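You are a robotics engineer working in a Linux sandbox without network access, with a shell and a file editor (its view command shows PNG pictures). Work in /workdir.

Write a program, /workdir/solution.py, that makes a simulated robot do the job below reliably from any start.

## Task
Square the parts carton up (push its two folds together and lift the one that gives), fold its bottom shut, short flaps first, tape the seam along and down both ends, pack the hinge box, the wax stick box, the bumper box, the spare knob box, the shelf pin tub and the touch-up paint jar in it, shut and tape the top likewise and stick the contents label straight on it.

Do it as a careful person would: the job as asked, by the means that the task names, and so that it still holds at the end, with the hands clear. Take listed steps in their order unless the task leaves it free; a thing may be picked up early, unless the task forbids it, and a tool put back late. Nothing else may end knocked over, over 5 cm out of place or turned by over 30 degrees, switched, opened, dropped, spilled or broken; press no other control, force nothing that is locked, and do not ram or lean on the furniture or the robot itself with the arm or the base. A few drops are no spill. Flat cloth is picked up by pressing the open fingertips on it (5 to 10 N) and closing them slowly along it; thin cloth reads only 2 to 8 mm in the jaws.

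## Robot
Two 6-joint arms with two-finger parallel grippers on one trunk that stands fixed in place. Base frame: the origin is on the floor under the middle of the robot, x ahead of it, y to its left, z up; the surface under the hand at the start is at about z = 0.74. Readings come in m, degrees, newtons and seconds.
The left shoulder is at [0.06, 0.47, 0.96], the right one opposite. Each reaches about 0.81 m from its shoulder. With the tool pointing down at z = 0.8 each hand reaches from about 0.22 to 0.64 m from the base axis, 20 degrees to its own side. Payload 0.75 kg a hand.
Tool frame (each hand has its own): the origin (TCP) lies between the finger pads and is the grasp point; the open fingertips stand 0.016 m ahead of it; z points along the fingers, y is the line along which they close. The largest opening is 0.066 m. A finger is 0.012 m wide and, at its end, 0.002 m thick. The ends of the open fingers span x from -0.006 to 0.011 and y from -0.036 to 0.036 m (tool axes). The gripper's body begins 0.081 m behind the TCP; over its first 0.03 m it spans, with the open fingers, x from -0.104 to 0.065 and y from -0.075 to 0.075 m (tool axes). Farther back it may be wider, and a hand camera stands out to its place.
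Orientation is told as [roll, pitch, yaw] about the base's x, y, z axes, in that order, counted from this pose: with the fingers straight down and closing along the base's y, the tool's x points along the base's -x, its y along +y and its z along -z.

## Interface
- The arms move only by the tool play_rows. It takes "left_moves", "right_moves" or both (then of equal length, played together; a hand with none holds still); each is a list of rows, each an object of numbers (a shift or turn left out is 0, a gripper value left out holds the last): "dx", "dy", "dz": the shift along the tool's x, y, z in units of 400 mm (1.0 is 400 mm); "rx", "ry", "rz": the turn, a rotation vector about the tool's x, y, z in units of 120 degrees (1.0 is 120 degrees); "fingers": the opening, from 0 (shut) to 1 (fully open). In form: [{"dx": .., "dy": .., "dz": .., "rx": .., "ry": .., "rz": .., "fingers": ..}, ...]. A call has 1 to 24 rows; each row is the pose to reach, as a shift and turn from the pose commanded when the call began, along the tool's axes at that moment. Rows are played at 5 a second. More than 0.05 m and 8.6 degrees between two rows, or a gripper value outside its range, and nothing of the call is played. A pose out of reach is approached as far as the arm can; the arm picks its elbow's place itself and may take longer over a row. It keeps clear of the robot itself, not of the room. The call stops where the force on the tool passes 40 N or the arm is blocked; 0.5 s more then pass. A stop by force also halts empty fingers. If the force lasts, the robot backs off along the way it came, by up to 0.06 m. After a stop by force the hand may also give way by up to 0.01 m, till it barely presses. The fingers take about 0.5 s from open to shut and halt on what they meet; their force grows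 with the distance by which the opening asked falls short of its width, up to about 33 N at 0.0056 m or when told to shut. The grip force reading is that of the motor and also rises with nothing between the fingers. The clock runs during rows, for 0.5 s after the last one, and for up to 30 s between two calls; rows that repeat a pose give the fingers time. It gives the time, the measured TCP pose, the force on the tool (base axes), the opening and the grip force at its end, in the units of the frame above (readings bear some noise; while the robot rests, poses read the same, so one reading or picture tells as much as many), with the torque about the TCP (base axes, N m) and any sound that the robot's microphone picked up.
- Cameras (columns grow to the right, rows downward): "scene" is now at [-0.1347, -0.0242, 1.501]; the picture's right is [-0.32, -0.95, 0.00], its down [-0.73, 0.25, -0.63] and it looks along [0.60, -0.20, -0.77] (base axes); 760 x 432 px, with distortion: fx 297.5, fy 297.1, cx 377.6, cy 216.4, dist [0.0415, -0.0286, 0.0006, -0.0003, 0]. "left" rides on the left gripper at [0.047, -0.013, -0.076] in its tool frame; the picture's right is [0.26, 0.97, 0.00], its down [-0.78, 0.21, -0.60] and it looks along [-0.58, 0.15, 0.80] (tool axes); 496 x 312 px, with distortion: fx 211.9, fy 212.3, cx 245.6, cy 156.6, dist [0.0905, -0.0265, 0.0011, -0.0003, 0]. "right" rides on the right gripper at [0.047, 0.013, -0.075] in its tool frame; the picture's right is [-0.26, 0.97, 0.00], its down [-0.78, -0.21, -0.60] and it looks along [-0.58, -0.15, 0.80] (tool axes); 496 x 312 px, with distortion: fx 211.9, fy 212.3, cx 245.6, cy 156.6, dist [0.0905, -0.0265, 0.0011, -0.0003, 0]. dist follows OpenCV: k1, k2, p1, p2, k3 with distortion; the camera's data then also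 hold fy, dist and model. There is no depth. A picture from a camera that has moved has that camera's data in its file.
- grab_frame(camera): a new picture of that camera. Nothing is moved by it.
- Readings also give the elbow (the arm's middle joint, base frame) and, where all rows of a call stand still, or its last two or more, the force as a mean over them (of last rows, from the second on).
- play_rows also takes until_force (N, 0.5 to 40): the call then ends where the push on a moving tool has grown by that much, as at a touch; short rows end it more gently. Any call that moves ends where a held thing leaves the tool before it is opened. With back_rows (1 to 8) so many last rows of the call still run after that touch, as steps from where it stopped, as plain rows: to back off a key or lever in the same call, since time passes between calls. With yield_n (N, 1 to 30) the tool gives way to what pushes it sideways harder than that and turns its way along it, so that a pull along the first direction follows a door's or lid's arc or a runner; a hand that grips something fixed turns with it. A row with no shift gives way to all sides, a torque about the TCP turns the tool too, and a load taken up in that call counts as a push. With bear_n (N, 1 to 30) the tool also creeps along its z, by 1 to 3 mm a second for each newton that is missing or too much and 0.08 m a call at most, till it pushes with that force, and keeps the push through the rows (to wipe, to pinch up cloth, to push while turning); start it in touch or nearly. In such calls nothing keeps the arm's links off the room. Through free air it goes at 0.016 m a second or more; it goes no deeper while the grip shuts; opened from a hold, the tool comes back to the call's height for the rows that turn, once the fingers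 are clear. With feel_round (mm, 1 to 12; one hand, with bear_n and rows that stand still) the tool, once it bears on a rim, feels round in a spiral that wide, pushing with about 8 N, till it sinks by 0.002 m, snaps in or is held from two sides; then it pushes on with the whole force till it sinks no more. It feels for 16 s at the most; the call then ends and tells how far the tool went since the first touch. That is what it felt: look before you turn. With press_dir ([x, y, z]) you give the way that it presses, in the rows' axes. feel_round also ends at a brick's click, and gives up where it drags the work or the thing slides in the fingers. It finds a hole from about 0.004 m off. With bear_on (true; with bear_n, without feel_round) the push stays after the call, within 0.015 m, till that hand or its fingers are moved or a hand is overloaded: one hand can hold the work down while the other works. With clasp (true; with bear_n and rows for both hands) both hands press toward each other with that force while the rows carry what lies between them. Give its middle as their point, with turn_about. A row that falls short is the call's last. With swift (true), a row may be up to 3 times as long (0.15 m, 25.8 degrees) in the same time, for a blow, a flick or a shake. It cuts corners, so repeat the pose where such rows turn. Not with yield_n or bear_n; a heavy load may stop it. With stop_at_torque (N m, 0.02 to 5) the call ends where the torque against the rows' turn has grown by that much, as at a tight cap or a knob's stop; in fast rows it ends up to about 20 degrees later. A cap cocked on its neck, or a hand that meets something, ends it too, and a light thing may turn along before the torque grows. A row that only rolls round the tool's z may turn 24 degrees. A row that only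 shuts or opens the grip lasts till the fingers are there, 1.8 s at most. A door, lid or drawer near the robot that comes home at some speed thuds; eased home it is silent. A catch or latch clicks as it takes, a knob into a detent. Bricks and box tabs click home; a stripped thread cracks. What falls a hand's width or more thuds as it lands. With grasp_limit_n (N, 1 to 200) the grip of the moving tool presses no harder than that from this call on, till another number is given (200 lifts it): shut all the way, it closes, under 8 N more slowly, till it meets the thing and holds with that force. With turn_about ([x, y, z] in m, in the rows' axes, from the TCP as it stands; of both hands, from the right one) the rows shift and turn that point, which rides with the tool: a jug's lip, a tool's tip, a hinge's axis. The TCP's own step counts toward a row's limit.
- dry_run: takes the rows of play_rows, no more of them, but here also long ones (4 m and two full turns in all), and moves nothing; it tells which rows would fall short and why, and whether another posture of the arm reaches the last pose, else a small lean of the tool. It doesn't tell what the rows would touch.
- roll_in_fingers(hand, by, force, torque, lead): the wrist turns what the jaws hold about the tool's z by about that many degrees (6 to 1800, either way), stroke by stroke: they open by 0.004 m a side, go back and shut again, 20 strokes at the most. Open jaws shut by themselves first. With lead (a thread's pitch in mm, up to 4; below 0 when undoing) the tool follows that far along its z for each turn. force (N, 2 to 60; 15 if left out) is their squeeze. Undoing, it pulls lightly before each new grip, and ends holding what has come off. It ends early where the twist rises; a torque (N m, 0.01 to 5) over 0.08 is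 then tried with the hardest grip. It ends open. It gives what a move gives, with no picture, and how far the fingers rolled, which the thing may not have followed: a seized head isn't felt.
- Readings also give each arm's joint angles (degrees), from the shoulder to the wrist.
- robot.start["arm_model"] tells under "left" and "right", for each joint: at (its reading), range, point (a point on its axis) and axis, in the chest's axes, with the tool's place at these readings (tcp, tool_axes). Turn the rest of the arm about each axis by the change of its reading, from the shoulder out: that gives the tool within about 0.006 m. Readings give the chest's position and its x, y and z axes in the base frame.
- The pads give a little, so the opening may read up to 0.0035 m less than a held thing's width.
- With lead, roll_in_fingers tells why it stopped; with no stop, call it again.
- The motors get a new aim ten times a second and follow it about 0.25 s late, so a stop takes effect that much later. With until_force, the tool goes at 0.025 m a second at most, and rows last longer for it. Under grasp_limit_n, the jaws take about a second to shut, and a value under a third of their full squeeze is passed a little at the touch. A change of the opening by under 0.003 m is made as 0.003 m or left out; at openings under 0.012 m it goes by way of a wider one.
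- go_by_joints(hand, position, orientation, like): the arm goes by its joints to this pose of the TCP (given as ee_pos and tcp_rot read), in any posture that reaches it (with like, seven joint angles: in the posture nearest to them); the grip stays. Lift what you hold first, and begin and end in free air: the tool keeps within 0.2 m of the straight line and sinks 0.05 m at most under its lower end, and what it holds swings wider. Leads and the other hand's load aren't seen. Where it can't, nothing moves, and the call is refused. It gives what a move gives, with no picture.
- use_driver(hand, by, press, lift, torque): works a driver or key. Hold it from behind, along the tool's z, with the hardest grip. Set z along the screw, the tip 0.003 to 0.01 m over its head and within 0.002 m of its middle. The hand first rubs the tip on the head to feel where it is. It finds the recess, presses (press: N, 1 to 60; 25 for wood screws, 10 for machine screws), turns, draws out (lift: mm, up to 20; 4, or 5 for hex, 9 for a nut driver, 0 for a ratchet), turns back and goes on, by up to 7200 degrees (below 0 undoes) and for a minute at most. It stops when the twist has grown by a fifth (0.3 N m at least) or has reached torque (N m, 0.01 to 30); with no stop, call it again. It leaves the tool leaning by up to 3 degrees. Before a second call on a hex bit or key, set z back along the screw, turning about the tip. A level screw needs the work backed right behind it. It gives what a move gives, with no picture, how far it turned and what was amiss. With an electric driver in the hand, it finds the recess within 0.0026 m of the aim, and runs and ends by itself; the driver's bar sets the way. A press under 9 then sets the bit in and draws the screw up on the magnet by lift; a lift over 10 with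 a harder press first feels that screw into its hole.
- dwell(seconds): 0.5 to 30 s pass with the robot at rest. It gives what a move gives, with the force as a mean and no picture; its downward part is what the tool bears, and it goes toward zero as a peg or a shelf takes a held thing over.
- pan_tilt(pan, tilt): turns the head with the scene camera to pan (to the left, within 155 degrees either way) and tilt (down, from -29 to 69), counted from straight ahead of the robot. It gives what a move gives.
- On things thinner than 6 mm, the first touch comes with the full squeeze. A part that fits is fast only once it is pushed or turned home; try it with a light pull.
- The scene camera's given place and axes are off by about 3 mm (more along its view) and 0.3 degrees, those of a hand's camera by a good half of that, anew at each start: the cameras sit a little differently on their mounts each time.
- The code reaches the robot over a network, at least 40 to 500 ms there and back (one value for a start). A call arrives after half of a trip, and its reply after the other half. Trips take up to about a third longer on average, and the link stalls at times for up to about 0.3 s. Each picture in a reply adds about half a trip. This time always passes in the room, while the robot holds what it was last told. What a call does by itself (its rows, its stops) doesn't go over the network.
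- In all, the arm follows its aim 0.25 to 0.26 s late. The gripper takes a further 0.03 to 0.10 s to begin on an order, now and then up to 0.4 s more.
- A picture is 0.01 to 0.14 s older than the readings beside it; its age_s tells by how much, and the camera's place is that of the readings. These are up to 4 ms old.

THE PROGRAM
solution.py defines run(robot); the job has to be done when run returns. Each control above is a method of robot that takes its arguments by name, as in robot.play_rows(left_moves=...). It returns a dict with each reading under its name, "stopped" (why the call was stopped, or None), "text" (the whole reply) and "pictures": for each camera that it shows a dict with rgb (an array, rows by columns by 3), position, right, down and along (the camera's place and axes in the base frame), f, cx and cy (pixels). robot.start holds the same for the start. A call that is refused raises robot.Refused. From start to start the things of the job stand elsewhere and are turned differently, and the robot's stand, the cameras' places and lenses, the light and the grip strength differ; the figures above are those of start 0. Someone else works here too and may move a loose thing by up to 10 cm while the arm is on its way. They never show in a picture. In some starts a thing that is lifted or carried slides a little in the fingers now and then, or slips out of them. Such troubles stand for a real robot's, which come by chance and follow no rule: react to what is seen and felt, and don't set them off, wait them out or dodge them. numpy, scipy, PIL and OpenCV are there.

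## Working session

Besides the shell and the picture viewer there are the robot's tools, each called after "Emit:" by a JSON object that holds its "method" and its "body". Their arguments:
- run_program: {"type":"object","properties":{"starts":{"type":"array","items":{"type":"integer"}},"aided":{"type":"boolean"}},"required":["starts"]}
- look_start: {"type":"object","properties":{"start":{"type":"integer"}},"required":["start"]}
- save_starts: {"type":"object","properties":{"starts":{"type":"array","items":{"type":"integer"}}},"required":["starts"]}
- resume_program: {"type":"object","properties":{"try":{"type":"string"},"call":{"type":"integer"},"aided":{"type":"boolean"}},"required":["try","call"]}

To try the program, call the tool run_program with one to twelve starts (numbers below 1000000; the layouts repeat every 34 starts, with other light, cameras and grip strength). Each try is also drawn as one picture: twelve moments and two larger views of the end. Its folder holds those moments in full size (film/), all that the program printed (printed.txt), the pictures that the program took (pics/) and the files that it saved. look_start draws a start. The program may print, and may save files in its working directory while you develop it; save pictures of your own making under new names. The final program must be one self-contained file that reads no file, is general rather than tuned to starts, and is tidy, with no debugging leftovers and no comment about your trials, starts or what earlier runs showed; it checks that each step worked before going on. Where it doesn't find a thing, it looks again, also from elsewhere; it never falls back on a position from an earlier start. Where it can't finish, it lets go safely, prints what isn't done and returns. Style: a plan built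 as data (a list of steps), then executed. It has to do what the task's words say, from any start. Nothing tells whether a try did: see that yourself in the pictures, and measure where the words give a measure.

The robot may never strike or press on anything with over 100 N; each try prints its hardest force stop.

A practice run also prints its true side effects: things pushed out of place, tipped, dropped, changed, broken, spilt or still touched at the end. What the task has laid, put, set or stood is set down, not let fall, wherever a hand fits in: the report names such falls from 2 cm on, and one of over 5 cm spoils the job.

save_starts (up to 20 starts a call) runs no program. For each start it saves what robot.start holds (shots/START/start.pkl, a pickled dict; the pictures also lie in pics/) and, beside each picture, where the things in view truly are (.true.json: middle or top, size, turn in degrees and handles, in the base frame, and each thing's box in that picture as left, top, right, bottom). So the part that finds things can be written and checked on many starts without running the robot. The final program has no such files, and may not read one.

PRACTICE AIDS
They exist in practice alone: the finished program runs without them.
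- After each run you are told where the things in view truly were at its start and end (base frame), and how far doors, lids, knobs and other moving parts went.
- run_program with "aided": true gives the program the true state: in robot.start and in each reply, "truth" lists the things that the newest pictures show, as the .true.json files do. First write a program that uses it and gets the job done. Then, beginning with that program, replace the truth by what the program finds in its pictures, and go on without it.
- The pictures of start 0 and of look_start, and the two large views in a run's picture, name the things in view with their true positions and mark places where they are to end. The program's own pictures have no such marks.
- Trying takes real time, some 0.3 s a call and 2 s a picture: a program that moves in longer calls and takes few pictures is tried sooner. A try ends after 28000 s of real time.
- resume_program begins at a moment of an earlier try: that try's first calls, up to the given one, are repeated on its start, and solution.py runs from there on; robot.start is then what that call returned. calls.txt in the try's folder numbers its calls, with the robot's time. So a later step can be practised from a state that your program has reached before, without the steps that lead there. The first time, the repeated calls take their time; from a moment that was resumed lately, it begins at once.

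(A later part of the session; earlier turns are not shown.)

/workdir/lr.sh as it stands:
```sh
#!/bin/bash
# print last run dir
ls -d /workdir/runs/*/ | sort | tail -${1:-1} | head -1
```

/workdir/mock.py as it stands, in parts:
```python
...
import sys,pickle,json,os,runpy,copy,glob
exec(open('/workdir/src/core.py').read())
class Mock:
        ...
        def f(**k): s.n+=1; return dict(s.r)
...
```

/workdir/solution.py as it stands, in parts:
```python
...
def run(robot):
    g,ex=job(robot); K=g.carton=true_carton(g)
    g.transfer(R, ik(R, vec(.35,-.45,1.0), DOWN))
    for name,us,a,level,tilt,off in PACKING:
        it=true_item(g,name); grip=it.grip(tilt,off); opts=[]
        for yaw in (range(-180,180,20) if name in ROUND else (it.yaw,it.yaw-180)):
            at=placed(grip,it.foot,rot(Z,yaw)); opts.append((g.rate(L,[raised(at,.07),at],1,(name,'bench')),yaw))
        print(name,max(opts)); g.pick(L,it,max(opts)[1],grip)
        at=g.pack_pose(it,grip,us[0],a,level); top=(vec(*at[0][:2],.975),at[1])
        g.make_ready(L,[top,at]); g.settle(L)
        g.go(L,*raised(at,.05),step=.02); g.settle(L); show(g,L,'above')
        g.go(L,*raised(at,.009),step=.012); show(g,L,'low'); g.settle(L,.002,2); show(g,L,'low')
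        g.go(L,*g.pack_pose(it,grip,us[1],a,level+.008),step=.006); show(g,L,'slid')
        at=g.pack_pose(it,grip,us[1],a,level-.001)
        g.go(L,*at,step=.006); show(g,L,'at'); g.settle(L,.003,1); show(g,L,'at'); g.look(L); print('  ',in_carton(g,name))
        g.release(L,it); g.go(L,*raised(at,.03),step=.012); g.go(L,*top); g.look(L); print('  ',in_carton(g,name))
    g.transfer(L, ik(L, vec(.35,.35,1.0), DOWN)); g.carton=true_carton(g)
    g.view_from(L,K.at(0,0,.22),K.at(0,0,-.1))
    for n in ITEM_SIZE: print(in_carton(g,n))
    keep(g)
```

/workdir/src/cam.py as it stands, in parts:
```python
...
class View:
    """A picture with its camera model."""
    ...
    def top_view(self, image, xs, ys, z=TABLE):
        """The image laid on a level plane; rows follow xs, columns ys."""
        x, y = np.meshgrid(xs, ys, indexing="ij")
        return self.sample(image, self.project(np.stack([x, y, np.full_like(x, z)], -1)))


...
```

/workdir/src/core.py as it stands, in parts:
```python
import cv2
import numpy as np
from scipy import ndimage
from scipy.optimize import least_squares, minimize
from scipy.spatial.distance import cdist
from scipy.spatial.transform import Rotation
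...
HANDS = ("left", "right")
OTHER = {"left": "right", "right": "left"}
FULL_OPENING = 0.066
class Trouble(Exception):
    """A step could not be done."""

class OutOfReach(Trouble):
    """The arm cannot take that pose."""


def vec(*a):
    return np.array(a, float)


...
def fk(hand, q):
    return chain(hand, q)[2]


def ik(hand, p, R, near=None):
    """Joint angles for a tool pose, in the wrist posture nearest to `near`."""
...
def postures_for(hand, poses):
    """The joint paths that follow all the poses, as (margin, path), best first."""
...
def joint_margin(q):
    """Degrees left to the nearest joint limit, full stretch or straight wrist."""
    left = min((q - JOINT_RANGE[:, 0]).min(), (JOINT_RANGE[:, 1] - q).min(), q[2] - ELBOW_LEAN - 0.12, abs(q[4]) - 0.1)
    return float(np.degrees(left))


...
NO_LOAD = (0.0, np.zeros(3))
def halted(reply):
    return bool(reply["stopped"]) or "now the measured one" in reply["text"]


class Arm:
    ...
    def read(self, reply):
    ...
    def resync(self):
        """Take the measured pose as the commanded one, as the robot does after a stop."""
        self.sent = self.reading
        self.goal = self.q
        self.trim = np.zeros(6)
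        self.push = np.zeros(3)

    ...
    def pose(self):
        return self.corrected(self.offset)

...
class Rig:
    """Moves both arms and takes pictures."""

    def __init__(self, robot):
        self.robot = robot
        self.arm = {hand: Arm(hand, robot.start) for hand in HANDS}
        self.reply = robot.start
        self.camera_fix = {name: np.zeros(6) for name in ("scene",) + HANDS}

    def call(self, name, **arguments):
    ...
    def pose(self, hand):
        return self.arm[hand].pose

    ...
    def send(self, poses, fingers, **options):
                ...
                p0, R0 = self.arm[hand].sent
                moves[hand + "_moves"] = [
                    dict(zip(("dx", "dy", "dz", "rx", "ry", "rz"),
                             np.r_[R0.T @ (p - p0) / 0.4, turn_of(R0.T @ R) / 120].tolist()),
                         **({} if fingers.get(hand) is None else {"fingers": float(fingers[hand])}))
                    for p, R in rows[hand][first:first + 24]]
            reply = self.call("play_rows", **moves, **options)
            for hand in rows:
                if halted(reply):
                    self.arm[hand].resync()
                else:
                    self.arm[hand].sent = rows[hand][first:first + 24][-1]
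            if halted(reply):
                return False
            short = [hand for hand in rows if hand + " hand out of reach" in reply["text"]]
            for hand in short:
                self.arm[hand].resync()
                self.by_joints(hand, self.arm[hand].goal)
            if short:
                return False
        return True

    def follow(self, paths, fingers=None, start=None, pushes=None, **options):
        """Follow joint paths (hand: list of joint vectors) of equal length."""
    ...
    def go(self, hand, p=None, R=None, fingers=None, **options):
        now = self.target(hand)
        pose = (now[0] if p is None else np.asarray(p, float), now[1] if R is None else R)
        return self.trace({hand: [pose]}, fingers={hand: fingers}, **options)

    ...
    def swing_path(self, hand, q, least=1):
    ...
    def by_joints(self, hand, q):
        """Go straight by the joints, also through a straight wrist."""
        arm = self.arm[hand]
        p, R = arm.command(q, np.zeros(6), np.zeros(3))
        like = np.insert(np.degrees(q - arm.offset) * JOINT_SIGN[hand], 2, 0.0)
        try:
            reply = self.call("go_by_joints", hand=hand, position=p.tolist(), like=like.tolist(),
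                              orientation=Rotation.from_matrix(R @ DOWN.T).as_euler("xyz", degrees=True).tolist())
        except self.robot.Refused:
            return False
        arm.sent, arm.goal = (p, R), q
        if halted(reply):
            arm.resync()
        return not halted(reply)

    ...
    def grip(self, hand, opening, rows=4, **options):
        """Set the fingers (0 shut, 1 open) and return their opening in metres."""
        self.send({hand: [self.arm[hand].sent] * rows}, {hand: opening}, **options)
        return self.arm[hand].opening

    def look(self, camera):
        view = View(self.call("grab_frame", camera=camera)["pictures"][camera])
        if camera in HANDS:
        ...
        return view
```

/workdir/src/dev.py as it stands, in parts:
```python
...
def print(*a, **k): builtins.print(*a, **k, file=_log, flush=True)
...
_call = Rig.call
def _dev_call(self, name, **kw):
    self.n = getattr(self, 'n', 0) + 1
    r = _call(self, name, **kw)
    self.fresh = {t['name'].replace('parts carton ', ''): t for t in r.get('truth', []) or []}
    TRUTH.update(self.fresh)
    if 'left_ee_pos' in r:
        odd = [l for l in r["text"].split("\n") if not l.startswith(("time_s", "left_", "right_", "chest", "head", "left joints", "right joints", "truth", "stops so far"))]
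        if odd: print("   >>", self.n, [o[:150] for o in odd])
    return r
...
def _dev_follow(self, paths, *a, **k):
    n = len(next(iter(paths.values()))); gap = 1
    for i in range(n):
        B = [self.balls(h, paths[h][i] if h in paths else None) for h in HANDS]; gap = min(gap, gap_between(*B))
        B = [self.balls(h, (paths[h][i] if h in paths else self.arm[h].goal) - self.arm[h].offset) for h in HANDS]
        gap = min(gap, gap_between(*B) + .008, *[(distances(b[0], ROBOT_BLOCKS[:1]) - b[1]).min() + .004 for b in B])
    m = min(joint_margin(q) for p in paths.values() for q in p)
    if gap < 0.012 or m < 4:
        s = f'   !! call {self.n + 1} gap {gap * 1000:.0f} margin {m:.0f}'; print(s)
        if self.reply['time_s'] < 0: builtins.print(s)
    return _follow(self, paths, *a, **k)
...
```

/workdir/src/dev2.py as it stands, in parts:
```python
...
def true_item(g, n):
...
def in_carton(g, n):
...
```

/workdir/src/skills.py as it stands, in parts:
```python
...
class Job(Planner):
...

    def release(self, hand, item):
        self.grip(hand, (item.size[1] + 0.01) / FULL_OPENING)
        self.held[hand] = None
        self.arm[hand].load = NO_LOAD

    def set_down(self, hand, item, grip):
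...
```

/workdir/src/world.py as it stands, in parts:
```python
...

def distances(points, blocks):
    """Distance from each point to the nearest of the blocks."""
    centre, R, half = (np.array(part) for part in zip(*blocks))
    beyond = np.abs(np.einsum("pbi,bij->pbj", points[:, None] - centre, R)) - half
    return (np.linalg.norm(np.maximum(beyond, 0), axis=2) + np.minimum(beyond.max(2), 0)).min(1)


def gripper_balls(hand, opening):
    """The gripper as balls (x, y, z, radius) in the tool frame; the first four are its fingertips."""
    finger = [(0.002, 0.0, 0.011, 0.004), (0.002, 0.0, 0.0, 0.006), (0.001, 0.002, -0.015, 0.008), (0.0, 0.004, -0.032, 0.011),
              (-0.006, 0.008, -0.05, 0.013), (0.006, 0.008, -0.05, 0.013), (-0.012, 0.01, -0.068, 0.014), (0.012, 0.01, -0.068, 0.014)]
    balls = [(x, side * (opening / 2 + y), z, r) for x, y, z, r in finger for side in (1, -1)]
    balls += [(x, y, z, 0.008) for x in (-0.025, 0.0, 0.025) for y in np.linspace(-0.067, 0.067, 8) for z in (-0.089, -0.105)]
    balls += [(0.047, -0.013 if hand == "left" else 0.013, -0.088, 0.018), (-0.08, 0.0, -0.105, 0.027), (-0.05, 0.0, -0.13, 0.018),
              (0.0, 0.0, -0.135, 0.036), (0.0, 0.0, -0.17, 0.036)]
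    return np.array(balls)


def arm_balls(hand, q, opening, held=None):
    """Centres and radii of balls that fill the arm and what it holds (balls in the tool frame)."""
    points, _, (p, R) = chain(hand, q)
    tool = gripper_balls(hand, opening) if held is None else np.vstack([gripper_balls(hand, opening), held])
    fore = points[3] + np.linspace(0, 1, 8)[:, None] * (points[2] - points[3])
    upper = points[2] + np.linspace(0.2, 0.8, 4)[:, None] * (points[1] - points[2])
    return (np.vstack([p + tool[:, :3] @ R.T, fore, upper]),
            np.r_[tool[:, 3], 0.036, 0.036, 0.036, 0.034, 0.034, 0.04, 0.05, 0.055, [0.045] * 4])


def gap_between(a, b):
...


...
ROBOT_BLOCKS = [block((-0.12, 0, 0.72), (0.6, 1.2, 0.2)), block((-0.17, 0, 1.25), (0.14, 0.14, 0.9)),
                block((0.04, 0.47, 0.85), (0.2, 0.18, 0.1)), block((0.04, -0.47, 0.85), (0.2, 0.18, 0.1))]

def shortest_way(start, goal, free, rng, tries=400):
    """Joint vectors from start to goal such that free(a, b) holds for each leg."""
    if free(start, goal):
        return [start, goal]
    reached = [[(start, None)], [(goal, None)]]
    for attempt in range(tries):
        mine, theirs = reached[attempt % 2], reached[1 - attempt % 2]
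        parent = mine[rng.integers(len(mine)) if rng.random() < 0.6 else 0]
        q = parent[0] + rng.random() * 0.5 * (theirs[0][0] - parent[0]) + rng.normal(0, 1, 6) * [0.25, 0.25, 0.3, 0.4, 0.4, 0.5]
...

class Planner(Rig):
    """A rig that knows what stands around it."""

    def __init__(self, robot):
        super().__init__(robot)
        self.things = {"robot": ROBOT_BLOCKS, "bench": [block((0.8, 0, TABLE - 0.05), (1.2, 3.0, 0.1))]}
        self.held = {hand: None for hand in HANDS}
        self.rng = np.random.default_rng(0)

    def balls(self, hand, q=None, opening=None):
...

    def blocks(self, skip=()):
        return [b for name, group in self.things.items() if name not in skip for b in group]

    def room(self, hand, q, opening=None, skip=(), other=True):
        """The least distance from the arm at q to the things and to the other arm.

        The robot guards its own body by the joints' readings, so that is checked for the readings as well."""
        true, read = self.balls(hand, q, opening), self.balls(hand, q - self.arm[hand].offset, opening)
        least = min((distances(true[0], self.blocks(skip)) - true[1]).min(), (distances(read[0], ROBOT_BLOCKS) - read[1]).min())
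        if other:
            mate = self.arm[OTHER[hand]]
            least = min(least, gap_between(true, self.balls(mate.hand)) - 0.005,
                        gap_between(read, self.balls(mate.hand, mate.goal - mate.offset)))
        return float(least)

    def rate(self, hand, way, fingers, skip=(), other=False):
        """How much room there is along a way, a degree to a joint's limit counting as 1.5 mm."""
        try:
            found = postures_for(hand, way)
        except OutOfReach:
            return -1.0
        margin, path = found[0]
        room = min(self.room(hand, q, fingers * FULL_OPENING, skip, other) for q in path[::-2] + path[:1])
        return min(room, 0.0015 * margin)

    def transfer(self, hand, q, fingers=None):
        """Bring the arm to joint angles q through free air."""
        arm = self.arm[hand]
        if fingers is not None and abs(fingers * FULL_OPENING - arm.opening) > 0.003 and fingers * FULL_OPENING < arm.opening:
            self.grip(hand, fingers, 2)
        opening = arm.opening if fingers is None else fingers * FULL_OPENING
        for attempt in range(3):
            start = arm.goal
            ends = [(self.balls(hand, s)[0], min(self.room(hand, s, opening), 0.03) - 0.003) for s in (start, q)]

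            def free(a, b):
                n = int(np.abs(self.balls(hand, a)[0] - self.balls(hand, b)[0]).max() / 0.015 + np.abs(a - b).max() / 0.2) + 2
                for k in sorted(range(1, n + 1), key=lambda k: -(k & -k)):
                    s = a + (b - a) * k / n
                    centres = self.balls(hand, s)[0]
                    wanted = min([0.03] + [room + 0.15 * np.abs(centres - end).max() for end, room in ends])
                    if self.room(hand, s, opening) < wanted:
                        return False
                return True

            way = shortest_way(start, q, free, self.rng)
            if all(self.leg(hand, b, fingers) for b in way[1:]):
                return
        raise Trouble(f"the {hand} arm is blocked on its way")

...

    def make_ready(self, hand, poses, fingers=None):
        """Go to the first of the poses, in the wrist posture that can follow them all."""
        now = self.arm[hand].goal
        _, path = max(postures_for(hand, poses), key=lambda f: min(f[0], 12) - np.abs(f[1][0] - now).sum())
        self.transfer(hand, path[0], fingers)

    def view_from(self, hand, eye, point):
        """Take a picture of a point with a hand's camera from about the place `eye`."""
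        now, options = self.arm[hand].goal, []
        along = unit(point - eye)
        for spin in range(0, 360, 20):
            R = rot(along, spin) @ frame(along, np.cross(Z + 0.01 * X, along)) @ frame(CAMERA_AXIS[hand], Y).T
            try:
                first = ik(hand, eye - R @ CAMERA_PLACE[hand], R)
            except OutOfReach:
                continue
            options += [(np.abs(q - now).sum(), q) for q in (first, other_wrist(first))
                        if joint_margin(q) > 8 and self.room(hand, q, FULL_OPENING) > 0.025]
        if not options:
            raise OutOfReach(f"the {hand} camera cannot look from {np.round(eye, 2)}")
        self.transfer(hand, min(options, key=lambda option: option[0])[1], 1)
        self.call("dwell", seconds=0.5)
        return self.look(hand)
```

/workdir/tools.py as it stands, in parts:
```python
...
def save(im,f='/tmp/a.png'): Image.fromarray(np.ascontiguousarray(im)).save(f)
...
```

View /tmp/a.png

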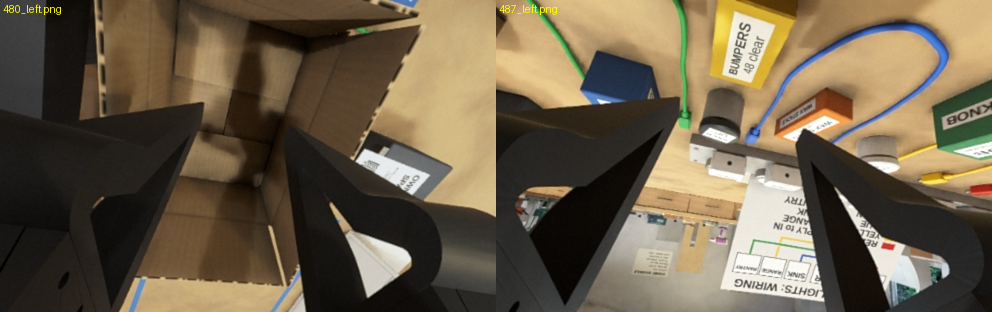

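```bash
cd /workdir; tail -12 $(./lr.sh)/calls.txt | cut -c1-220; cat $(./lr.sh)/printed.txt | tail -5; ls $(./lr.sh)
```

```text
417 868.4 s play_rows
418 871.8 s play_rows
419 873.0 s play_rows
420 873.0 s grab_frame
421 874.5 s play_rows
422 875.7 s play_rows
423 877.3 s play_rows
424 878.5 s play_rows
425 880.0 s play_rows
426 881.8 s play_rows
427 887.4 s play_rows
428 888.2 s go_by_joints
    g.make_ready(L,[top,at]); g.settle(L)
    ~~~~~~~~~~~~^^^^^^^^^^^^
  File "world", line 168, in make_ready
  File "world", line 140, in transfer
<run_path>.Trouble: the left arm is blocked on its way
calls.txt
film
film.png
log.txt
pics
printed.txt
solution.py
```

```bash
cd /workdir; cat src/cam.py src/calib.py; cat tools.py | head -30
```

```text
# ---------------------------------------------------------------- cameras

class View:
    """A picture with its camera model."""

    def __init__(self, picture):
        self.rgb = np.ascontiguousarray(picture["rgb"])
        self.height, self.width = self.rgb.shape[:2]
        self.p = np.array(picture["position"], float)
        u, _, vt = np.linalg.svd(np.column_stack([picture["right"], picture["down"], picture["along"]]))
        self.R = u @ vt
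        self.f = vec(picture["f"], picture.get("fy", picture["f"]))
        self.centre = vec(picture["cx"], picture["cy"])
        self.dist = np.array(picture.get("dist", np.zeros(5)), float)

    def carry(self, old, new):
        """Move the camera with its hand from one tool pose to another."""
        R = new[1] @ old[1].T
        self.p, self.R = new[0] + R @ (self.p - old[0]), R @ self.R

    def adjusted(self, fix):
        """The camera pose after a small shift (mm) and turn (degrees) on its mount."""
        return self.p + self.R @ fix[:3] / 1000, self.R @ turned(fix[3:])

    def _distort(self, x, y):
        k1, k2, p1, p2, k3 = self.dist
        r = np.minimum(x * x + y * y, 2.6)
        g = 1 + r * (k1 + r * (k2 + r * k3))
        return np.stack([x * g + 2 * p1 * x * y + p2 * (r + 2 * x * x),
                         y * g + p1 * (r + 2 * y * y) + 2 * p2 * x * y], -1)

    def project(self, points):
        c = (np.asarray(points, float) - self.p) @ self.R
        depth = np.maximum(c[..., 2], 1e-3)
        x, y = np.clip(c[..., 0] / depth, -4, 4), np.clip(c[..., 1] / depth, -4, 4)
        return np.where(c[..., 2:] > 0.01, self._distort(x, y) * self.f + self.centre, -1000.0)

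    def local_rays(self, pixels):
        wanted = (np.asarray(pixels, float) - self.centre) / self.f
        n = wanted.copy()
        for _ in range(10):
            n = n + wanted - self._distort(n[..., 0], n[..., 1])
        return np.concatenate([n, np.ones_like(n[..., :1])], -1)

    def rays(self, pixels):
        return self.local_rays(pixels) @ self.R.T

    def on_plane(self, pixels, z):
        d = self.rays(pixels)
        return self.p + d * ((z - self.p[2]) / d[..., 2:])

    def shows(self, pixels, margin=2):
        return np.all((pixels > margin) & (pixels < vec(self.width, self.height) - 1 - margin), -1)

    def sample(self, image, pixels):
        shape = pixels.shape[:-1]
        grid = np.clip(pixels, -10, 3000).astype(np.float32).reshape(shape[0], -1, 2)
        return cv2.remap(image, grid[..., 0], grid[..., 1], cv2.INTER_LINEAR).reshape(shape + image.shape[2:])

    def top_view(self, image, xs, ys, z=TABLE):
        """The image laid on a level plane; rows follow xs, columns ys."""
        x, y = np.meshgrid(xs, ys, indexing="ij")
        return self.sample(image, self.project(np.stack([x, y, np.full_like(x, z)], -1)))


# ---------------------------------------------------------------- calibration on the taped rectangle

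MARK = vec(0.328, 0.438)


def blueness(view):
    rgb = view.rgb.astype(np.float32) + 6
    return cv2.GaussianBlur(np.log(rgb[..., 2] / rgb[..., 0]), (0, 0), 0.6)


def find_mark(view):
    """Middle of the blue rectangle on the bench, from a picture that shows most of it."""
    xs, ys = np.arange(0.0, 0.95, 0.003), np.arange(-0.9, 0.25, 0.003)
    top = view.top_view(blueness(view), xs, ys)
    half = np.round(MARK / 0.006).astype(int)
    template = np.zeros(2 * half + 1, np.float32)
    template[[0, -1], :] = template[:, [0, -1]] = 1
    ridges = [np.clip(np.minimum(top - np.roll(top, 6, axis), top - np.roll(top, -6, axis)), 0, 0.8) for axis in (0, 1)]
    score = cv2.filter2D(np.maximum(*ridges), -1, template / template.sum())
    i, j = np.unravel_index(score.argmax(), score.shape)
    if score[i, j] < 0.15:
        raise Trouble("the marked work place is not in view")
    return vec(xs[i], ys[j])


def tape_sightings(view, mark, reach):
    """Rays to the middle line of the rectangle's tape, each with the outward normal of its side."""
    across = np.arange(-reach - 0.014, reach + 0.014, 0.0005)
    blue, bright = blueness(view), view.rgb.astype(np.float32).sum(2)
    rays, normals = [], []
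    for normal, along in ((X, Y), (-X, Y), (Y, X), (-Y, X)):
        middle = np.r_[mark, TABLE] + normal * np.r_[MARK / 2, 0]
        points = middle + np.linspace(-0.46, 0.46, 26)[:, None] * along * np.r_[MARK, 0]
        pixels = view.project(points[:, None] + across[:, None] * normal)
        for point, b, light, seen in zip(points, view.sample(blue, pixels), view.sample(bright, pixels), view.shows(pixels)):
            if seen.sum() < 44:
                continue
            peak = np.argmax(np.where(seen & (light > 150), b, -9))
            base = np.percentile(b[seen], 25)
            level = (b[peak] + base) / 2
            low = high = peak
            while low > 0 and b[low] > level:
                low -= 1
            while high < len(b) - 1 and b[high] > level:
                high += 1
            if b[peak] - base < 0.7 or low < 6 or high > len(b) - 7 or not seen[[low - 6, high + 6]].all():
                continue
            if max(b[low - 6], b[high + 6]) > base + 0.4:
                continue
            start = across[low] + 0.0005 * (level - b[low]) / (b[low + 1] - b[low])
            end = across[high] - 0.0005 * (level - b[high]) / (b[high - 1] - b[high])
            if 0.008 < end - start < 0.018:
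                rays.append(view.local_rays(view.project(point + normal * (start + end) / 2)))
                normals.append(normal[:2])
    return np.reshape(rays, (-1, 3)), np.reshape(normals, (-1, 2))


def tape_misfit(pose, f, mark, rays, normals):
    """Distances in pixels between the sightings and the rectangle."""
    d = rays @ pose[1].T
    t = (TABLE - pose[0][2]) / d[:, 2]
    off = ((pose[0][:2] + d[:, :2] * t[:, None] - mark) * normals).sum(1) - np.abs(normals) @ MARK / 2
    return off / t * f / np.hypot(1, (d[:, :2] * normals).sum(1) / d[:, 2])


def fit_calibration(shots, mark):
    """Joint offsets, camera mount errors and the rectangle's middle that explain the shots (camera, view, joints)."""
    slot = {"left": 0, "right": 6, "scene": 12}
    spread = np.r_[[1.0, 1.0, 1.0, 3.0, 3.0, 3.0] * 2, [2.0] * 3, [0.15] * 3, [2.0] * 3, [0.15] * 3,
                   [3.0] * 3, [0.3] * 3, 30, 30]
    given = [(view.p, view.R) for _, view, _ in shots]

    def place(x, k):
        camera, view, q = shots[k]
        view.p, view.R = given[k]
        if camera in HANDS:
            view.carry(fk(camera, q), fk(camera, q + np.radians(x[slot[camera]:][:6])))
        view.p, view.R = view.adjusted(x[12 + slot[camera]:][:6])
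        return view

    def misfit(x, seen):
        parts = []
        for k in range(len(shots)):
            view = place(x, k)
            parts.append(tape_misfit((view.p, view.R), view.f[0], mark + x[30:] / 1000, *seen[k]))
        return np.concatenate(parts + [0.6 * x / spread])

    x = np.zeros(32)
    for reach, scale in ((0.06, 6.0), (0.03, 2.0), (0.012, 0.6), (0.008, 0.4)):
        seen = [tape_sightings(place(x, k), mark + x[30:] / 1000, reach) for k in range(len(shots))]
        x = least_squares(misfit, x, args=(seen,), loss="cauchy", f_scale=scale, x_scale=spread, max_nfev=25).x
    good = np.split(np.abs(misfit(x, seen)[:-32]) < 0.8, np.cumsum([len(s[0]) for s in seen])[:-1])
    for (_, view, _), pose in zip(shots, given):
        view.p, view.R = pose
    return {"offset": {hand: np.radians(x[slot[hand]:][:6]) for hand in HANDS},
            "fix": {camera: x[12 + slot[camera]:][:6] for camera in slot},
            "mark": mark + x[30:] / 1000,
            "support": {camera: sum(g.sum() > 12 for g, shot in zip(good, shots) if shot[0] == camera) for camera in slot}}


REST = {"left": (vec(0.30, 0.42, 1.05), DOWN), "right": (vec(0.26, -0.66, 1.10), DOWN)}
CALIBRATION_POSES = {
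    "left": [((0.51, 0.0, 0.95), (-40, 50, 80)), ((0.28, -0.09, 0.95), (-50, 60, 90)), ((0.32, 0.09, 0.95), (-180, 70, -90)),
             ((0.29, -0.12, 0.95), (-10, 20, 110)), ((0.36, -0.05, 0.98), (-130, 20, -110)),
             ((0.33, -0.03, 0.97), (-80, 40, -110)), ((0.28, -0.11, 0.96), (-100, 70, -110))],
    "right": [((0.27, -0.59, 0.96), (130, 70, 40)), ((0.49, -0.56, 0.96), (90, 40, 30)), ((0.28, -0.26, 0.96), (170, 80, 110)),
              ((0.29, -0.57, 1.03), (60, 40, 110)), ((0.29, -0.44, 1.0), (-50, 40, -100)),
              ((0.51, -0.16, 0.96), (-20, 90, 60)), ((0.46, -0.28, 0.97), (110, 40, -120))]}


def calibrate(rig):
    """Find the joint offsets and camera mounts from views of the rectangle; returns its middle."""
    rig.swing(REST, {"left": 1, "right": 1})
    rig.call("pan_tilt", pan=-20, tilt=52)
    shots = [("scene", rig.look("scene"), None)]
    mark = find_mark(shots[0][1])
    for hand in HANDS:
        for p, angles in CALIBRATION_POSES[hand]:
            rig.swing({hand: (vec(*p), aim(*angles))})
            rig.call("dwell", seconds=0.5)
            shots.append((hand, rig.look(hand), rig.arm[hand].q))
        rig.swing({hand: REST[hand]})
    return fit_calibration(shots, mark)


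def use_calibration(rig, fit):
    rig.camera_fix = fit["fix"]
    for hand, arm in rig.arm.items():
        arm.goal = arm.goal + fit["offset"][hand] - arm.offset
        arm.offset = fit["offset"][hand]
import pickle,json,glob,sys,os
from PIL import Image
for _f in ('core','cam'): exec(open(f'/workdir/src/{_f}.py').read())
def loadpic(f):
    d=json.load(open(f.replace('.png','.json'))); d['rgb']=np.array(Image.open(f).convert('RGB')); return d
def truth0(s): return {t['name']:t for c in('left','right','scene') for t in json.load(open(f'/workdir/shots/{s}/pics/000_{c}.true.json'))['things']}
def save(im,f='/tmp/a.png'): Image.fromarray(np.ascontiguousarray(im)).save(f)
def lastrun(k=1): return sorted(glob.glob('/workdir/runs/*/'))[-k]
np.set_printoptions(precision=4,suppress=True,linewidth=170)
def joints_of(h,r): return np.radians(np.delete(r[h+'_joint angles'],2))*([-1,1,1,-1,1,-1] if h=='left' else 1)
def loadview(f):
    v=View.__new__(View); v.__dict__.update(pickle.load(open(f,'rb'))); return v
```

```bash
cd /workdir; cat > /tmp/w/top.py <<'E'
exec(open('tools.py').read())
ims=[]
for s in (0,3,5,6,9,12,15,18):
    st=pickle.load(open(f'shots/{s}/start.pkl','rb')); v=View(st['pictures']['scene'])
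    xs,ys=np.arange(.8,.2,-.0025),np.arange(.75,-.95,-.0025)
    im=v.top_view(v.rgb,xs,ys).copy()
    for y in np.arange(-.8,.7,.2):
        for x in (.3,.5,.7): cv2.drawMarker(im,(int((.75-y)/.0025),int((.8-x)/.0025)),(255,0,255),cv2.MARKER_CROSS,6,1)
    cv2.putText(im,str(s),(3,14),0,.5,(255,255,0),1); ims.append(im)
save(np.vstack([np.hstack(ims[i:i+2]) for i in range(0,8,2)]))
E
python3 /tmp/w/top.py
```

```text
(no output)
```

View /tmp/a.png

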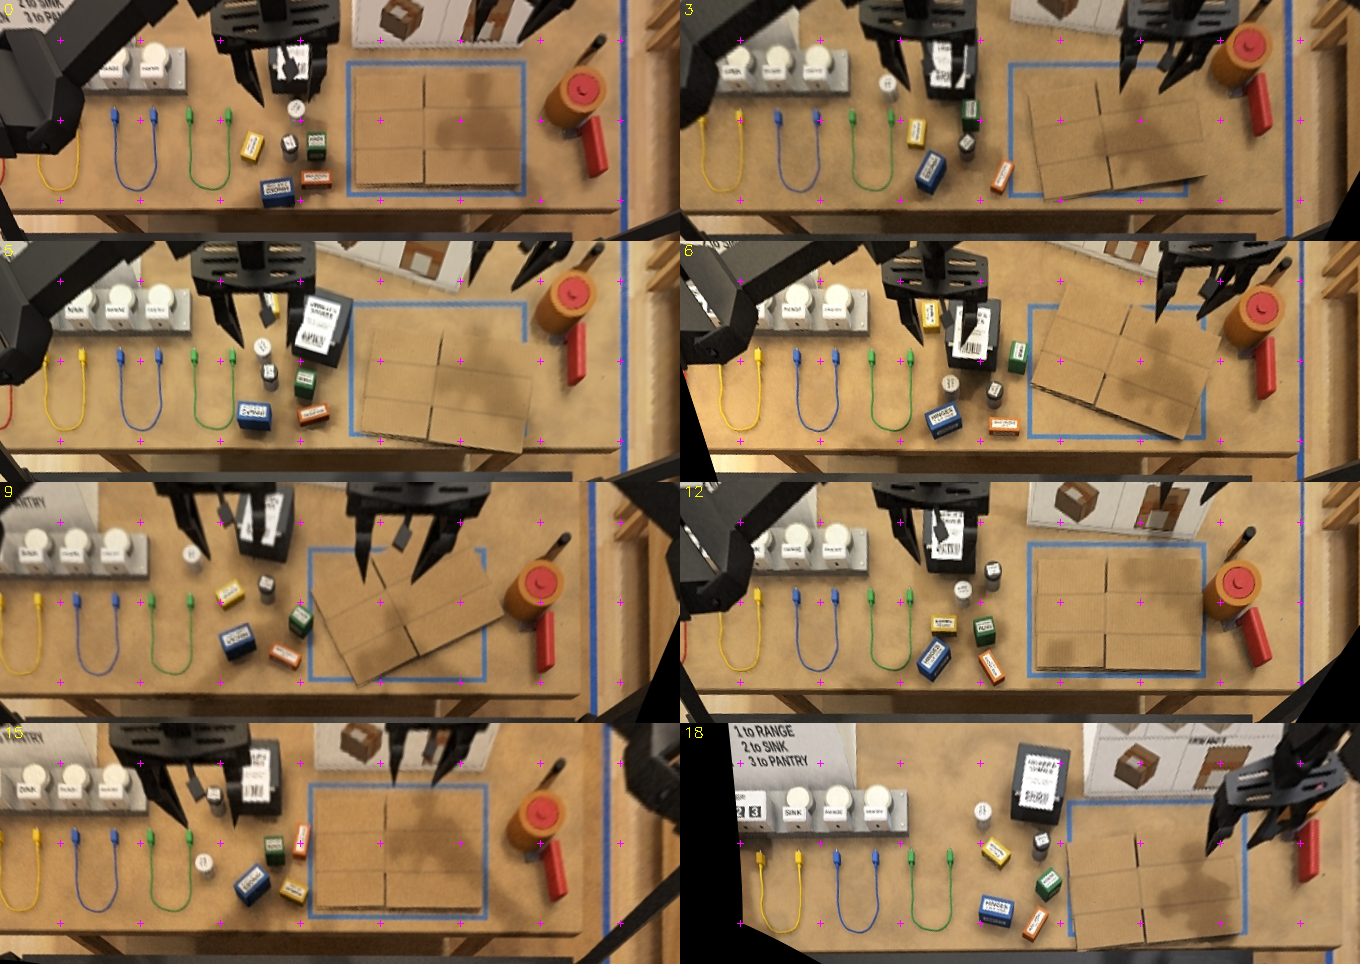

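```bash
cd /workdir; python3 - <<'E'
s=open('src/world.py').read()
a=s.index("def distances"); b=s.index("def gripper_balls")
s=s[:a]+'''def stacked(blocks):
    return tuple(np.array(part) for part in zip(*blocks))


def distances(points, stack):
    """Distance from each point to the nearest of the stacked blocks."""
    centre, R, half = stack
    beyond = np.abs((points[None] - centre[:, None]) @ R) - half[:, None]
    return (np.sqrt((np.maximum(beyond, 0) ** 2).sum(2)) + np.minimum(beyond.max(2), 0)).min(0)


def gap_to(balls, stack):
    return float((distances(balls[0], stack) - balls[1]).min())


@lru_cache(256)
'''+s[b:]
s=s.replace("""    tool = gripper_balls(hand, opening) if held is None else np.vstack([gripper_balls(hand, opening), held])
""","""    tool = gripper_balls(hand, round(opening, 3))
    if held is not None:
        tool = np.vstack([tool, held])
""")
a=s.index("def shortest_way"); b=s.index("class Planner")
s=s[:a]+'''ROBOT_STACK = stacked(ROBOT_BLOCKS)


def shortest_way(nodes, free):
    """The cheapest chain of joint vectors from nodes[0] to nodes[1] such that free(a, b) holds for each leg, or None."""
    nodes = np.array(nodes)
    weighted = nodes * [1.6, 1.8, 1.3, 0.6, 0.7, 0.4]
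    cost = cdist(weighted, weighted) + 0.12 + 0.8 * (np.outer(nodes[:, 4], nodes[:, 4]) < 0)
    checked = set()
    for _ in range(600):
        length, before = dijkstra(cost, indices=1, return_predecessors=True)
        if np.isinf(length[0]):
            break
        way = [0]
        while way[-1] != 1:
            way.append(before[way[-1]])
        for a, b in zip(way, way[1:]):
            if (a, b) not in checked and not free(nodes[a], nodes[b]):
                cost[a, b] = cost[b, a] = np.inf
                break
            checked.add((a, b))
        else:
            return list(nodes[way])
    return None


def way_points(hand, start, goal, rng, count):
    """Postures worth passing: above and behind both ends, and others raised between them."""
    found = []
    for q in (start, goal):
        p, R = fk(hand, q)
        for shift in (0.05 * Z, 0.11 * Z, 0.2 * Z, -0.05 * R[:, 2], 0.06 * Z - 0.06 * R[:, 2], 0.13 * Z - 0.1 * R[:, 2]):
            try:
                found.append(ik(hand, p + shift, R, near=q))
            except OutOfReach:
                pass
        found += [q + [0, -0.2, 0, 0, 0, 0], q + [0, -0.45, 0.2, 0, 0, 0]]
    found += [start + (goal - start) * k + [0, -up, up / 3, 0, 0, 0] for k in (0.3, 0.5, 0.7) for up in (0.2, 0.45)]
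    found += [start + (goal - start) * rng.random() + rng.normal(0, 1, 6) * [0.3, 0.25, 0.3, 0.4, 0.4, 0.5] + [0, -0.25, 0, 0, 0, 0]
              for _ in range(count)]
    return [q for q in found if joint_margin(q) > 6]


'''+s[b:]
a=s.index("    def blocks(self, skip"); b=s.index("    def make_ready")
s=s[:a]+'''    def blocks(self, skip=()):
        return [b for name, group in self.things.items() if name not in skip for b in group]

    def gauge(self, hand, opening=None, skip=(), other=True):
        """A function of the joint angles: the least distance from the arm to the things and to the other arm.

        The robot guards its own body by the joints' readings, so that is checked for the readings as well."""
        stack, offset, mate = stacked(self.blocks(skip)), self.arm[hand].offset, self.arm[OTHER[hand]]
        mate_true, mate_read = self.balls(mate.hand), self.balls(mate.hand, mate.goal - mate.offset)

        def room(q):
            true, read = self.balls(hand, q, opening), self.balls(hand, q - offset, opening)
            least = min(gap_to(true, stack), gap_to(read, ROBOT_STACK))
            return min(least, gap_between(true, mate_true) - 0.005, gap_between(read, mate_read)) if other else least

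        return room

    def rate(self, hand, way, fingers, skip=(), other=False):
        """How much room there is along a way, a degree to a joint's limit counting as 1.5 mm."""
        try:
            margin, path = postures_for(hand, way)[0]
        except OutOfReach:
            return -1.0
        room = self.gauge(hand, fingers * FULL_OPENING, skip, other)
        return min(0.0015 * margin, *map(room, path[::-2] + path[:1]))

    def transfer(self, hand, q, fingers=None):
        """Bring the arm to joint angles q through free air."""
        arm = self.arm[hand]
        if fingers is not None and fingers * FULL_OPENING < arm.opening - 0.003:
            self.grip(hand, fingers, 2)
        room = self.gauge(hand, arm.opening if fingers is None else fingers * FULL_OPENING)
        for count in (0, 30, 80, 80):
            ends = [(self.balls(hand, s)[0], min(room(s), 0.03) - 0.003) for s in (arm.goal, q)]

            def fits(s):
                centres = self.balls(hand, s)[0]
                return room(s) >= min([0.03] + [least + 0.15 * np.abs(centres - end).max() for end, least in ends])

            def free(a, b):
                n = int(np.abs(self.balls(hand, a)[0] - self.balls(hand, b)[0]).max() / 0.015 + np.abs(a - b).max() / 0.2) + 2
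                return all(fits(a + (b - a) * k / n) for k in sorted(range(1, n), key=lambda k: -(k & -k)))

            way = shortest_way([arm.goal, q] + list(filter(fits, way_points(hand, arm.goal, q, self.rng, count))), free)
            if way and all(self.leg(hand, b, fingers) for b in way[1:]):
                return
        raise Trouble(f"the {hand} arm finds no free way")

    def leg(self, hand, q, fingers):
        """Go straight by the joints; where the wrist is nearly straight, rows cannot tell the joints' way."""
        path = self.swing_path(hand, q)
        bent = [abs(s[4]) > 0.2 for s in [self.arm[hand].goal] + path]
        first = 0
        while first < len(path):
            last = first + 1
            if bent[first] and bent[last]:
                while last < len(path) and bent[last + 1]:
                    last += 1
                went = self.follow({hand: path[first:last]}, {hand: fingers})
            else:
                while last < len(path) and not bent[last] and (last < first + 6 or abs(path[last - 1][4]) < 0.12):
                    last += 1
                went = self.by_joints(hand, path[last - 1])
                if went is None:
                    went = self.follow({hand: path[first:last]}, {hand: fingers})
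            if not went or np.abs(self.arm[hand].q - self.arm[hand].goal).max() > 0.3:
                self.arm[hand].goal = self.arm[hand].q
                return False
            first = last
        if fingers is not None and abs(fingers * FULL_OPENING - self.arm[hand].opening) > 0.004:
            self.grip(hand, fingers, 2)
        return True

'''+s[b:]
s=s.replace("        now, options = self.arm[hand].goal, []\n","        now, room, options = self.arm[hand].goal, self.gauge(hand, FULL_OPENING), []\n").replace("self.room(hand, q, FULL_OPENING) > 0.025","room(q) > 0.025")
s=s.replace("key=lambda f: min(f[0], 12) - np.abs(f[1][0] - now).sum())","key=lambda f: min(f[0], 10) - np.abs(f[1][0] - now).sum())")
open('src/world.py','w').write(s)
s=open('src/core.py').read()
s=s.replace("import cv2\n","from functools import lru_cache\n\nimport cv2\n",1).replace("from scipy.spatial.distance","from scipy.sparse.csgraph import dijkstra\nfrom scipy.spatial.distance")
s=s.replace('''        """Go straight by the joints, also through a straight wrist."""''','''        """Go straight by the joints, also through a straight wrist; None if the robot refuses."""''').replace("""        except self.robot.Refused:
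            return False""","""        except self.robot.Refused:
            return None""")
s=s.replace('''class OutOfReach(Trouble):
    """The arm cannot take that pose."""
''','''class OutOfReach(Trouble):
    """The arm cannot take that pose."""


class Slipped(Trouble):
    """What the hand held has left it."""
''')
s=s.replace("""            if halted(reply):
                return False
            short""","""            if halted(reply):
                self.check_grips()
                return False
            short""")
s=s.replace("""        if halted(reply):
            arm.resync()
        return not halted(reply)
""","""        if halted(reply):
            arm.resync()
            self.check_grips()
        return not halted(reply)

    def check_grips(self):
        for hand in HANDS:
            if self.held[hand] is not None and f"({hand} hand): the held thing left" in self.reply["text"]:
                self.let_go(hand)
                raise Slipped(f"something slipped out of the {hand} hand")

    def let_go(self, hand):
        self.held[hand], self.arm[hand].load, self.arm[hand].point = None, NO_LOAD, np.zeros(3)
""")
s=s.replace("""        self.reply = robot.start
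""","""        self.reply = robot.start
        self.held = {hand: None for hand in HANDS}
""")
open('src/core.py','w').write(s)
s=open('src/world.py').read().replace("        self.held = {hand: None for hand in HANDS}\n","")
open('src/world.py','w').write(s)
s=open('src/dev.py').read()
s=s.replace("""    r = _call(self, name, **kw)
""","""    try: r = _call(self, name, **kw)
    except self.robot.Refused as e:
        print('   >> REFUSED', self.n, name, str(e)[:200], np.round(kw.get('like', [])), np.degrees(self.arm[kw.get('hand', 'left')].angles).round()); raise
""").replace("(distances(b[0], ROBOT_BLOCKS[:1]) - b[1]).min() + .004","gap_to(b, stacked(ROBOT_BLOCKS[:1])) + .004")
open('src/dev.py','w').write(s)
s=open('src/skills.py').read()
s=s.replace("""        self.held[hand] = None
        self.arm[hand].load = NO_LOAD
""","")
s=s.replace("""    def release(self, hand, item):
""","""    def release(self, hand, item):
        self.let_go(hand)
""")
open('src/skills.py','w').write(s)
s=open('solution.py').read()
s=s.replace("""        it=true_item(g,name); grip=it.grip(tilt,off); opts=[]
""","""      for attempt in range(3):
       try:
        it=true_item(g,name); grip=it.grip(tilt,off); opts=[]
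""").replace("""g.go(L,*top); g.look(L); print('  ',in_carton(g,name))
""","""g.go(L,*top); g.look(L); print('  ',in_carton(g,name)); break
       except Slipped as e:
        print('SLIP',e); g.look(L); g.look('scene')
""")
open('solution.py','w').write(s)
E
time python3 mock.py 0 807.9; cat /tmp/mock/log.txt | grep -v "^#\|^   [a-z]" | tail -3
```

```text
mock ok
spare knob box: u-488 a77 z20 yaw81 tilt0
shelf pin tub: u-472 a177 z17 yaw-84 tilt0
touch-up paint jar: u-287 a139 z21 yaw-25 tilt0
real	0m7.443s
user	0m7.141s
sys	0m0.206s
```

Emit:
{"method": "resume_program", "body": {"try": "064_start0", "call": 383, "aided": true}}

```text
start 0: the program ran to its end; ended at 1110 s after 193 calls; force stops 2, the hardest at 44 N; side effects: none; picture: runs/067_start0/film.png
truly, at the start (base frame, m): hinge box middle [0.308, 0.049, 0.76], turned 97.0 degrees; parts carton inside top [0.425, -0.26, 0.828], turned -90.0 degrees; wax stick box middle [0.345, -0.045, 0.751], turned -89.0 degrees; bumper box middle [0.424, 0.112, 0.75], turned 159.0 degrees; spare knob box middle [0.42, -0.045, 0.76], turned -89.0 degrees; shelf pin tub middle [0.502, 0.003, 0.757], turned 146.0 degrees; touch-up paint jar middle [0.414, 0.019, 0.761], turned -159.0 degrees; contents label middle [0.59, 0.005, 0.815], turned -90.0 degrees; parts carton front bottom flap middle [0.376, -0.26, 0.742], turned to 0.0 degrees (shut 90.0, open 0.0); parts carton left bottom flap middle [0.38, -0.225, 0.749], turned to 0.0 degrees (shut 90.0, open 0.0); parts carton back bottom flap middle [0.376, -0.43, 0.752], turned to 0.0 degrees (shut 90.0, open 0.0); parts carton left wall middle [0.47, -0.225, 0.749], turned to 2.0 degrees (shut 90.0, open 0.0); parts carton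 back wall middle [0.47, -0.43, 0.752], turned to 178.0 degrees (shut 90.0, open 0.0); parts carton left top flap middle [0.56, -0.225, 0.749], turned to 0.0 degrees (shut 90.0, open 0.0); parts carton front top flap middle [0.564, -0.26, 0.742], turned to 0.0 degrees (shut 90.0, open 0.0); parts carton back top flap middle [0.564, -0.43, 0.752], turned to 0.0 degrees (shut 90.0, open 0.0)
truly, at the end (base frame, m): parts carton middle [0.435, 0.01, 0.792], turned -79.0 degrees; hinge box middle [0.3, -0.002, 0.766], turned -71.0 degrees; parts carton inside top [0.35, -0.007, 0.748], turned -79.0 degrees; wax stick box middle [0.331, 0.07, 0.758], turned -76.0 degrees; bumper box middle [0.354, -0.087, 0.757], turned 98.0 degrees; spare knob box middle [0.312, 0.004, 0.806], turned -78.0 degrees; shelf pin tub middle [0.39, -0.015, 0.76], turned -115.0 degrees; touch-up paint jar middle [0.385, 0.028, 0.767], turned 138.0 degrees; contents label middle [0.59, 0.005, 0.815], turned -90.0 degrees; parts carton front top flap middle [0.436, 0.01, 0.886], turned to -1.4 degrees (shut 90.0, open 0.0); parts carton back top flap middle [0.266, -0.026, 0.886], turned to 0.3 degrees (shut 90.0, open 0.0); parts carton left top flap middle [0.326, 0.112, 0.882], turned to -0.0 degrees (shut 90.0, open 0.0); parts carton right top flap middle [0.375, -0.127, 0.882], turned to -0.0 degrees (shut 90.0, open 0.0); parts carton back wall middle [0.266, -0.026, 0.792], turned to 90.7 degrees (shut 90.0, open 0.0); parts carton left wall middle [0.326, 0.112, 0.792], turned to 89.3 degrees (shut 90.0, open 0.0); parts carton right wall middle [0.375, -0.127, 0.792], turned to 89.3 degrees (shut 90.0, open 0.0)
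truly, parts that move: parts carton front bottom flap turns from 90 (shut) to 0 (open) degrees: 0 at the start, 0 to 90.1 on the way, 90 at the end; parts carton left bottom flap turns from 90 (shut) to 0 (open) degrees: 0 at the start, 0 to 89.9 on the way, 89.7 at the end; parts carton back bottom flap turns from 90 (shut) to 0 (open) degrees: 0 at the start, 0 to 90.1 on the way, 90 at the end; parts carton left wall turns from 90 (shut) to 0 (open) degrees: 2 at the start, 2 to 89.3 on the way, 89.3 at the end; parts carton back wall turns from 90 (shut) to 0 (open) degrees: 178 at the start, 90.7 to 178 on the way, 90.7 at the end; parts carton left top flap turns from 90 (shut) to 0 (open) degrees: 0 at the start, 0 to 0 on the way, -0 at the end; parts carton front top flap turns from 90 (shut) to 0 (open) degrees: 0 at the start, -1.4 to 1.1 on the way, -1.4 at the end; parts carton back top flap turns from 90 (shut) to 0 (open) degrees: 0 at the start, 0 to 11.7 on the way, 0.3 at the end
```

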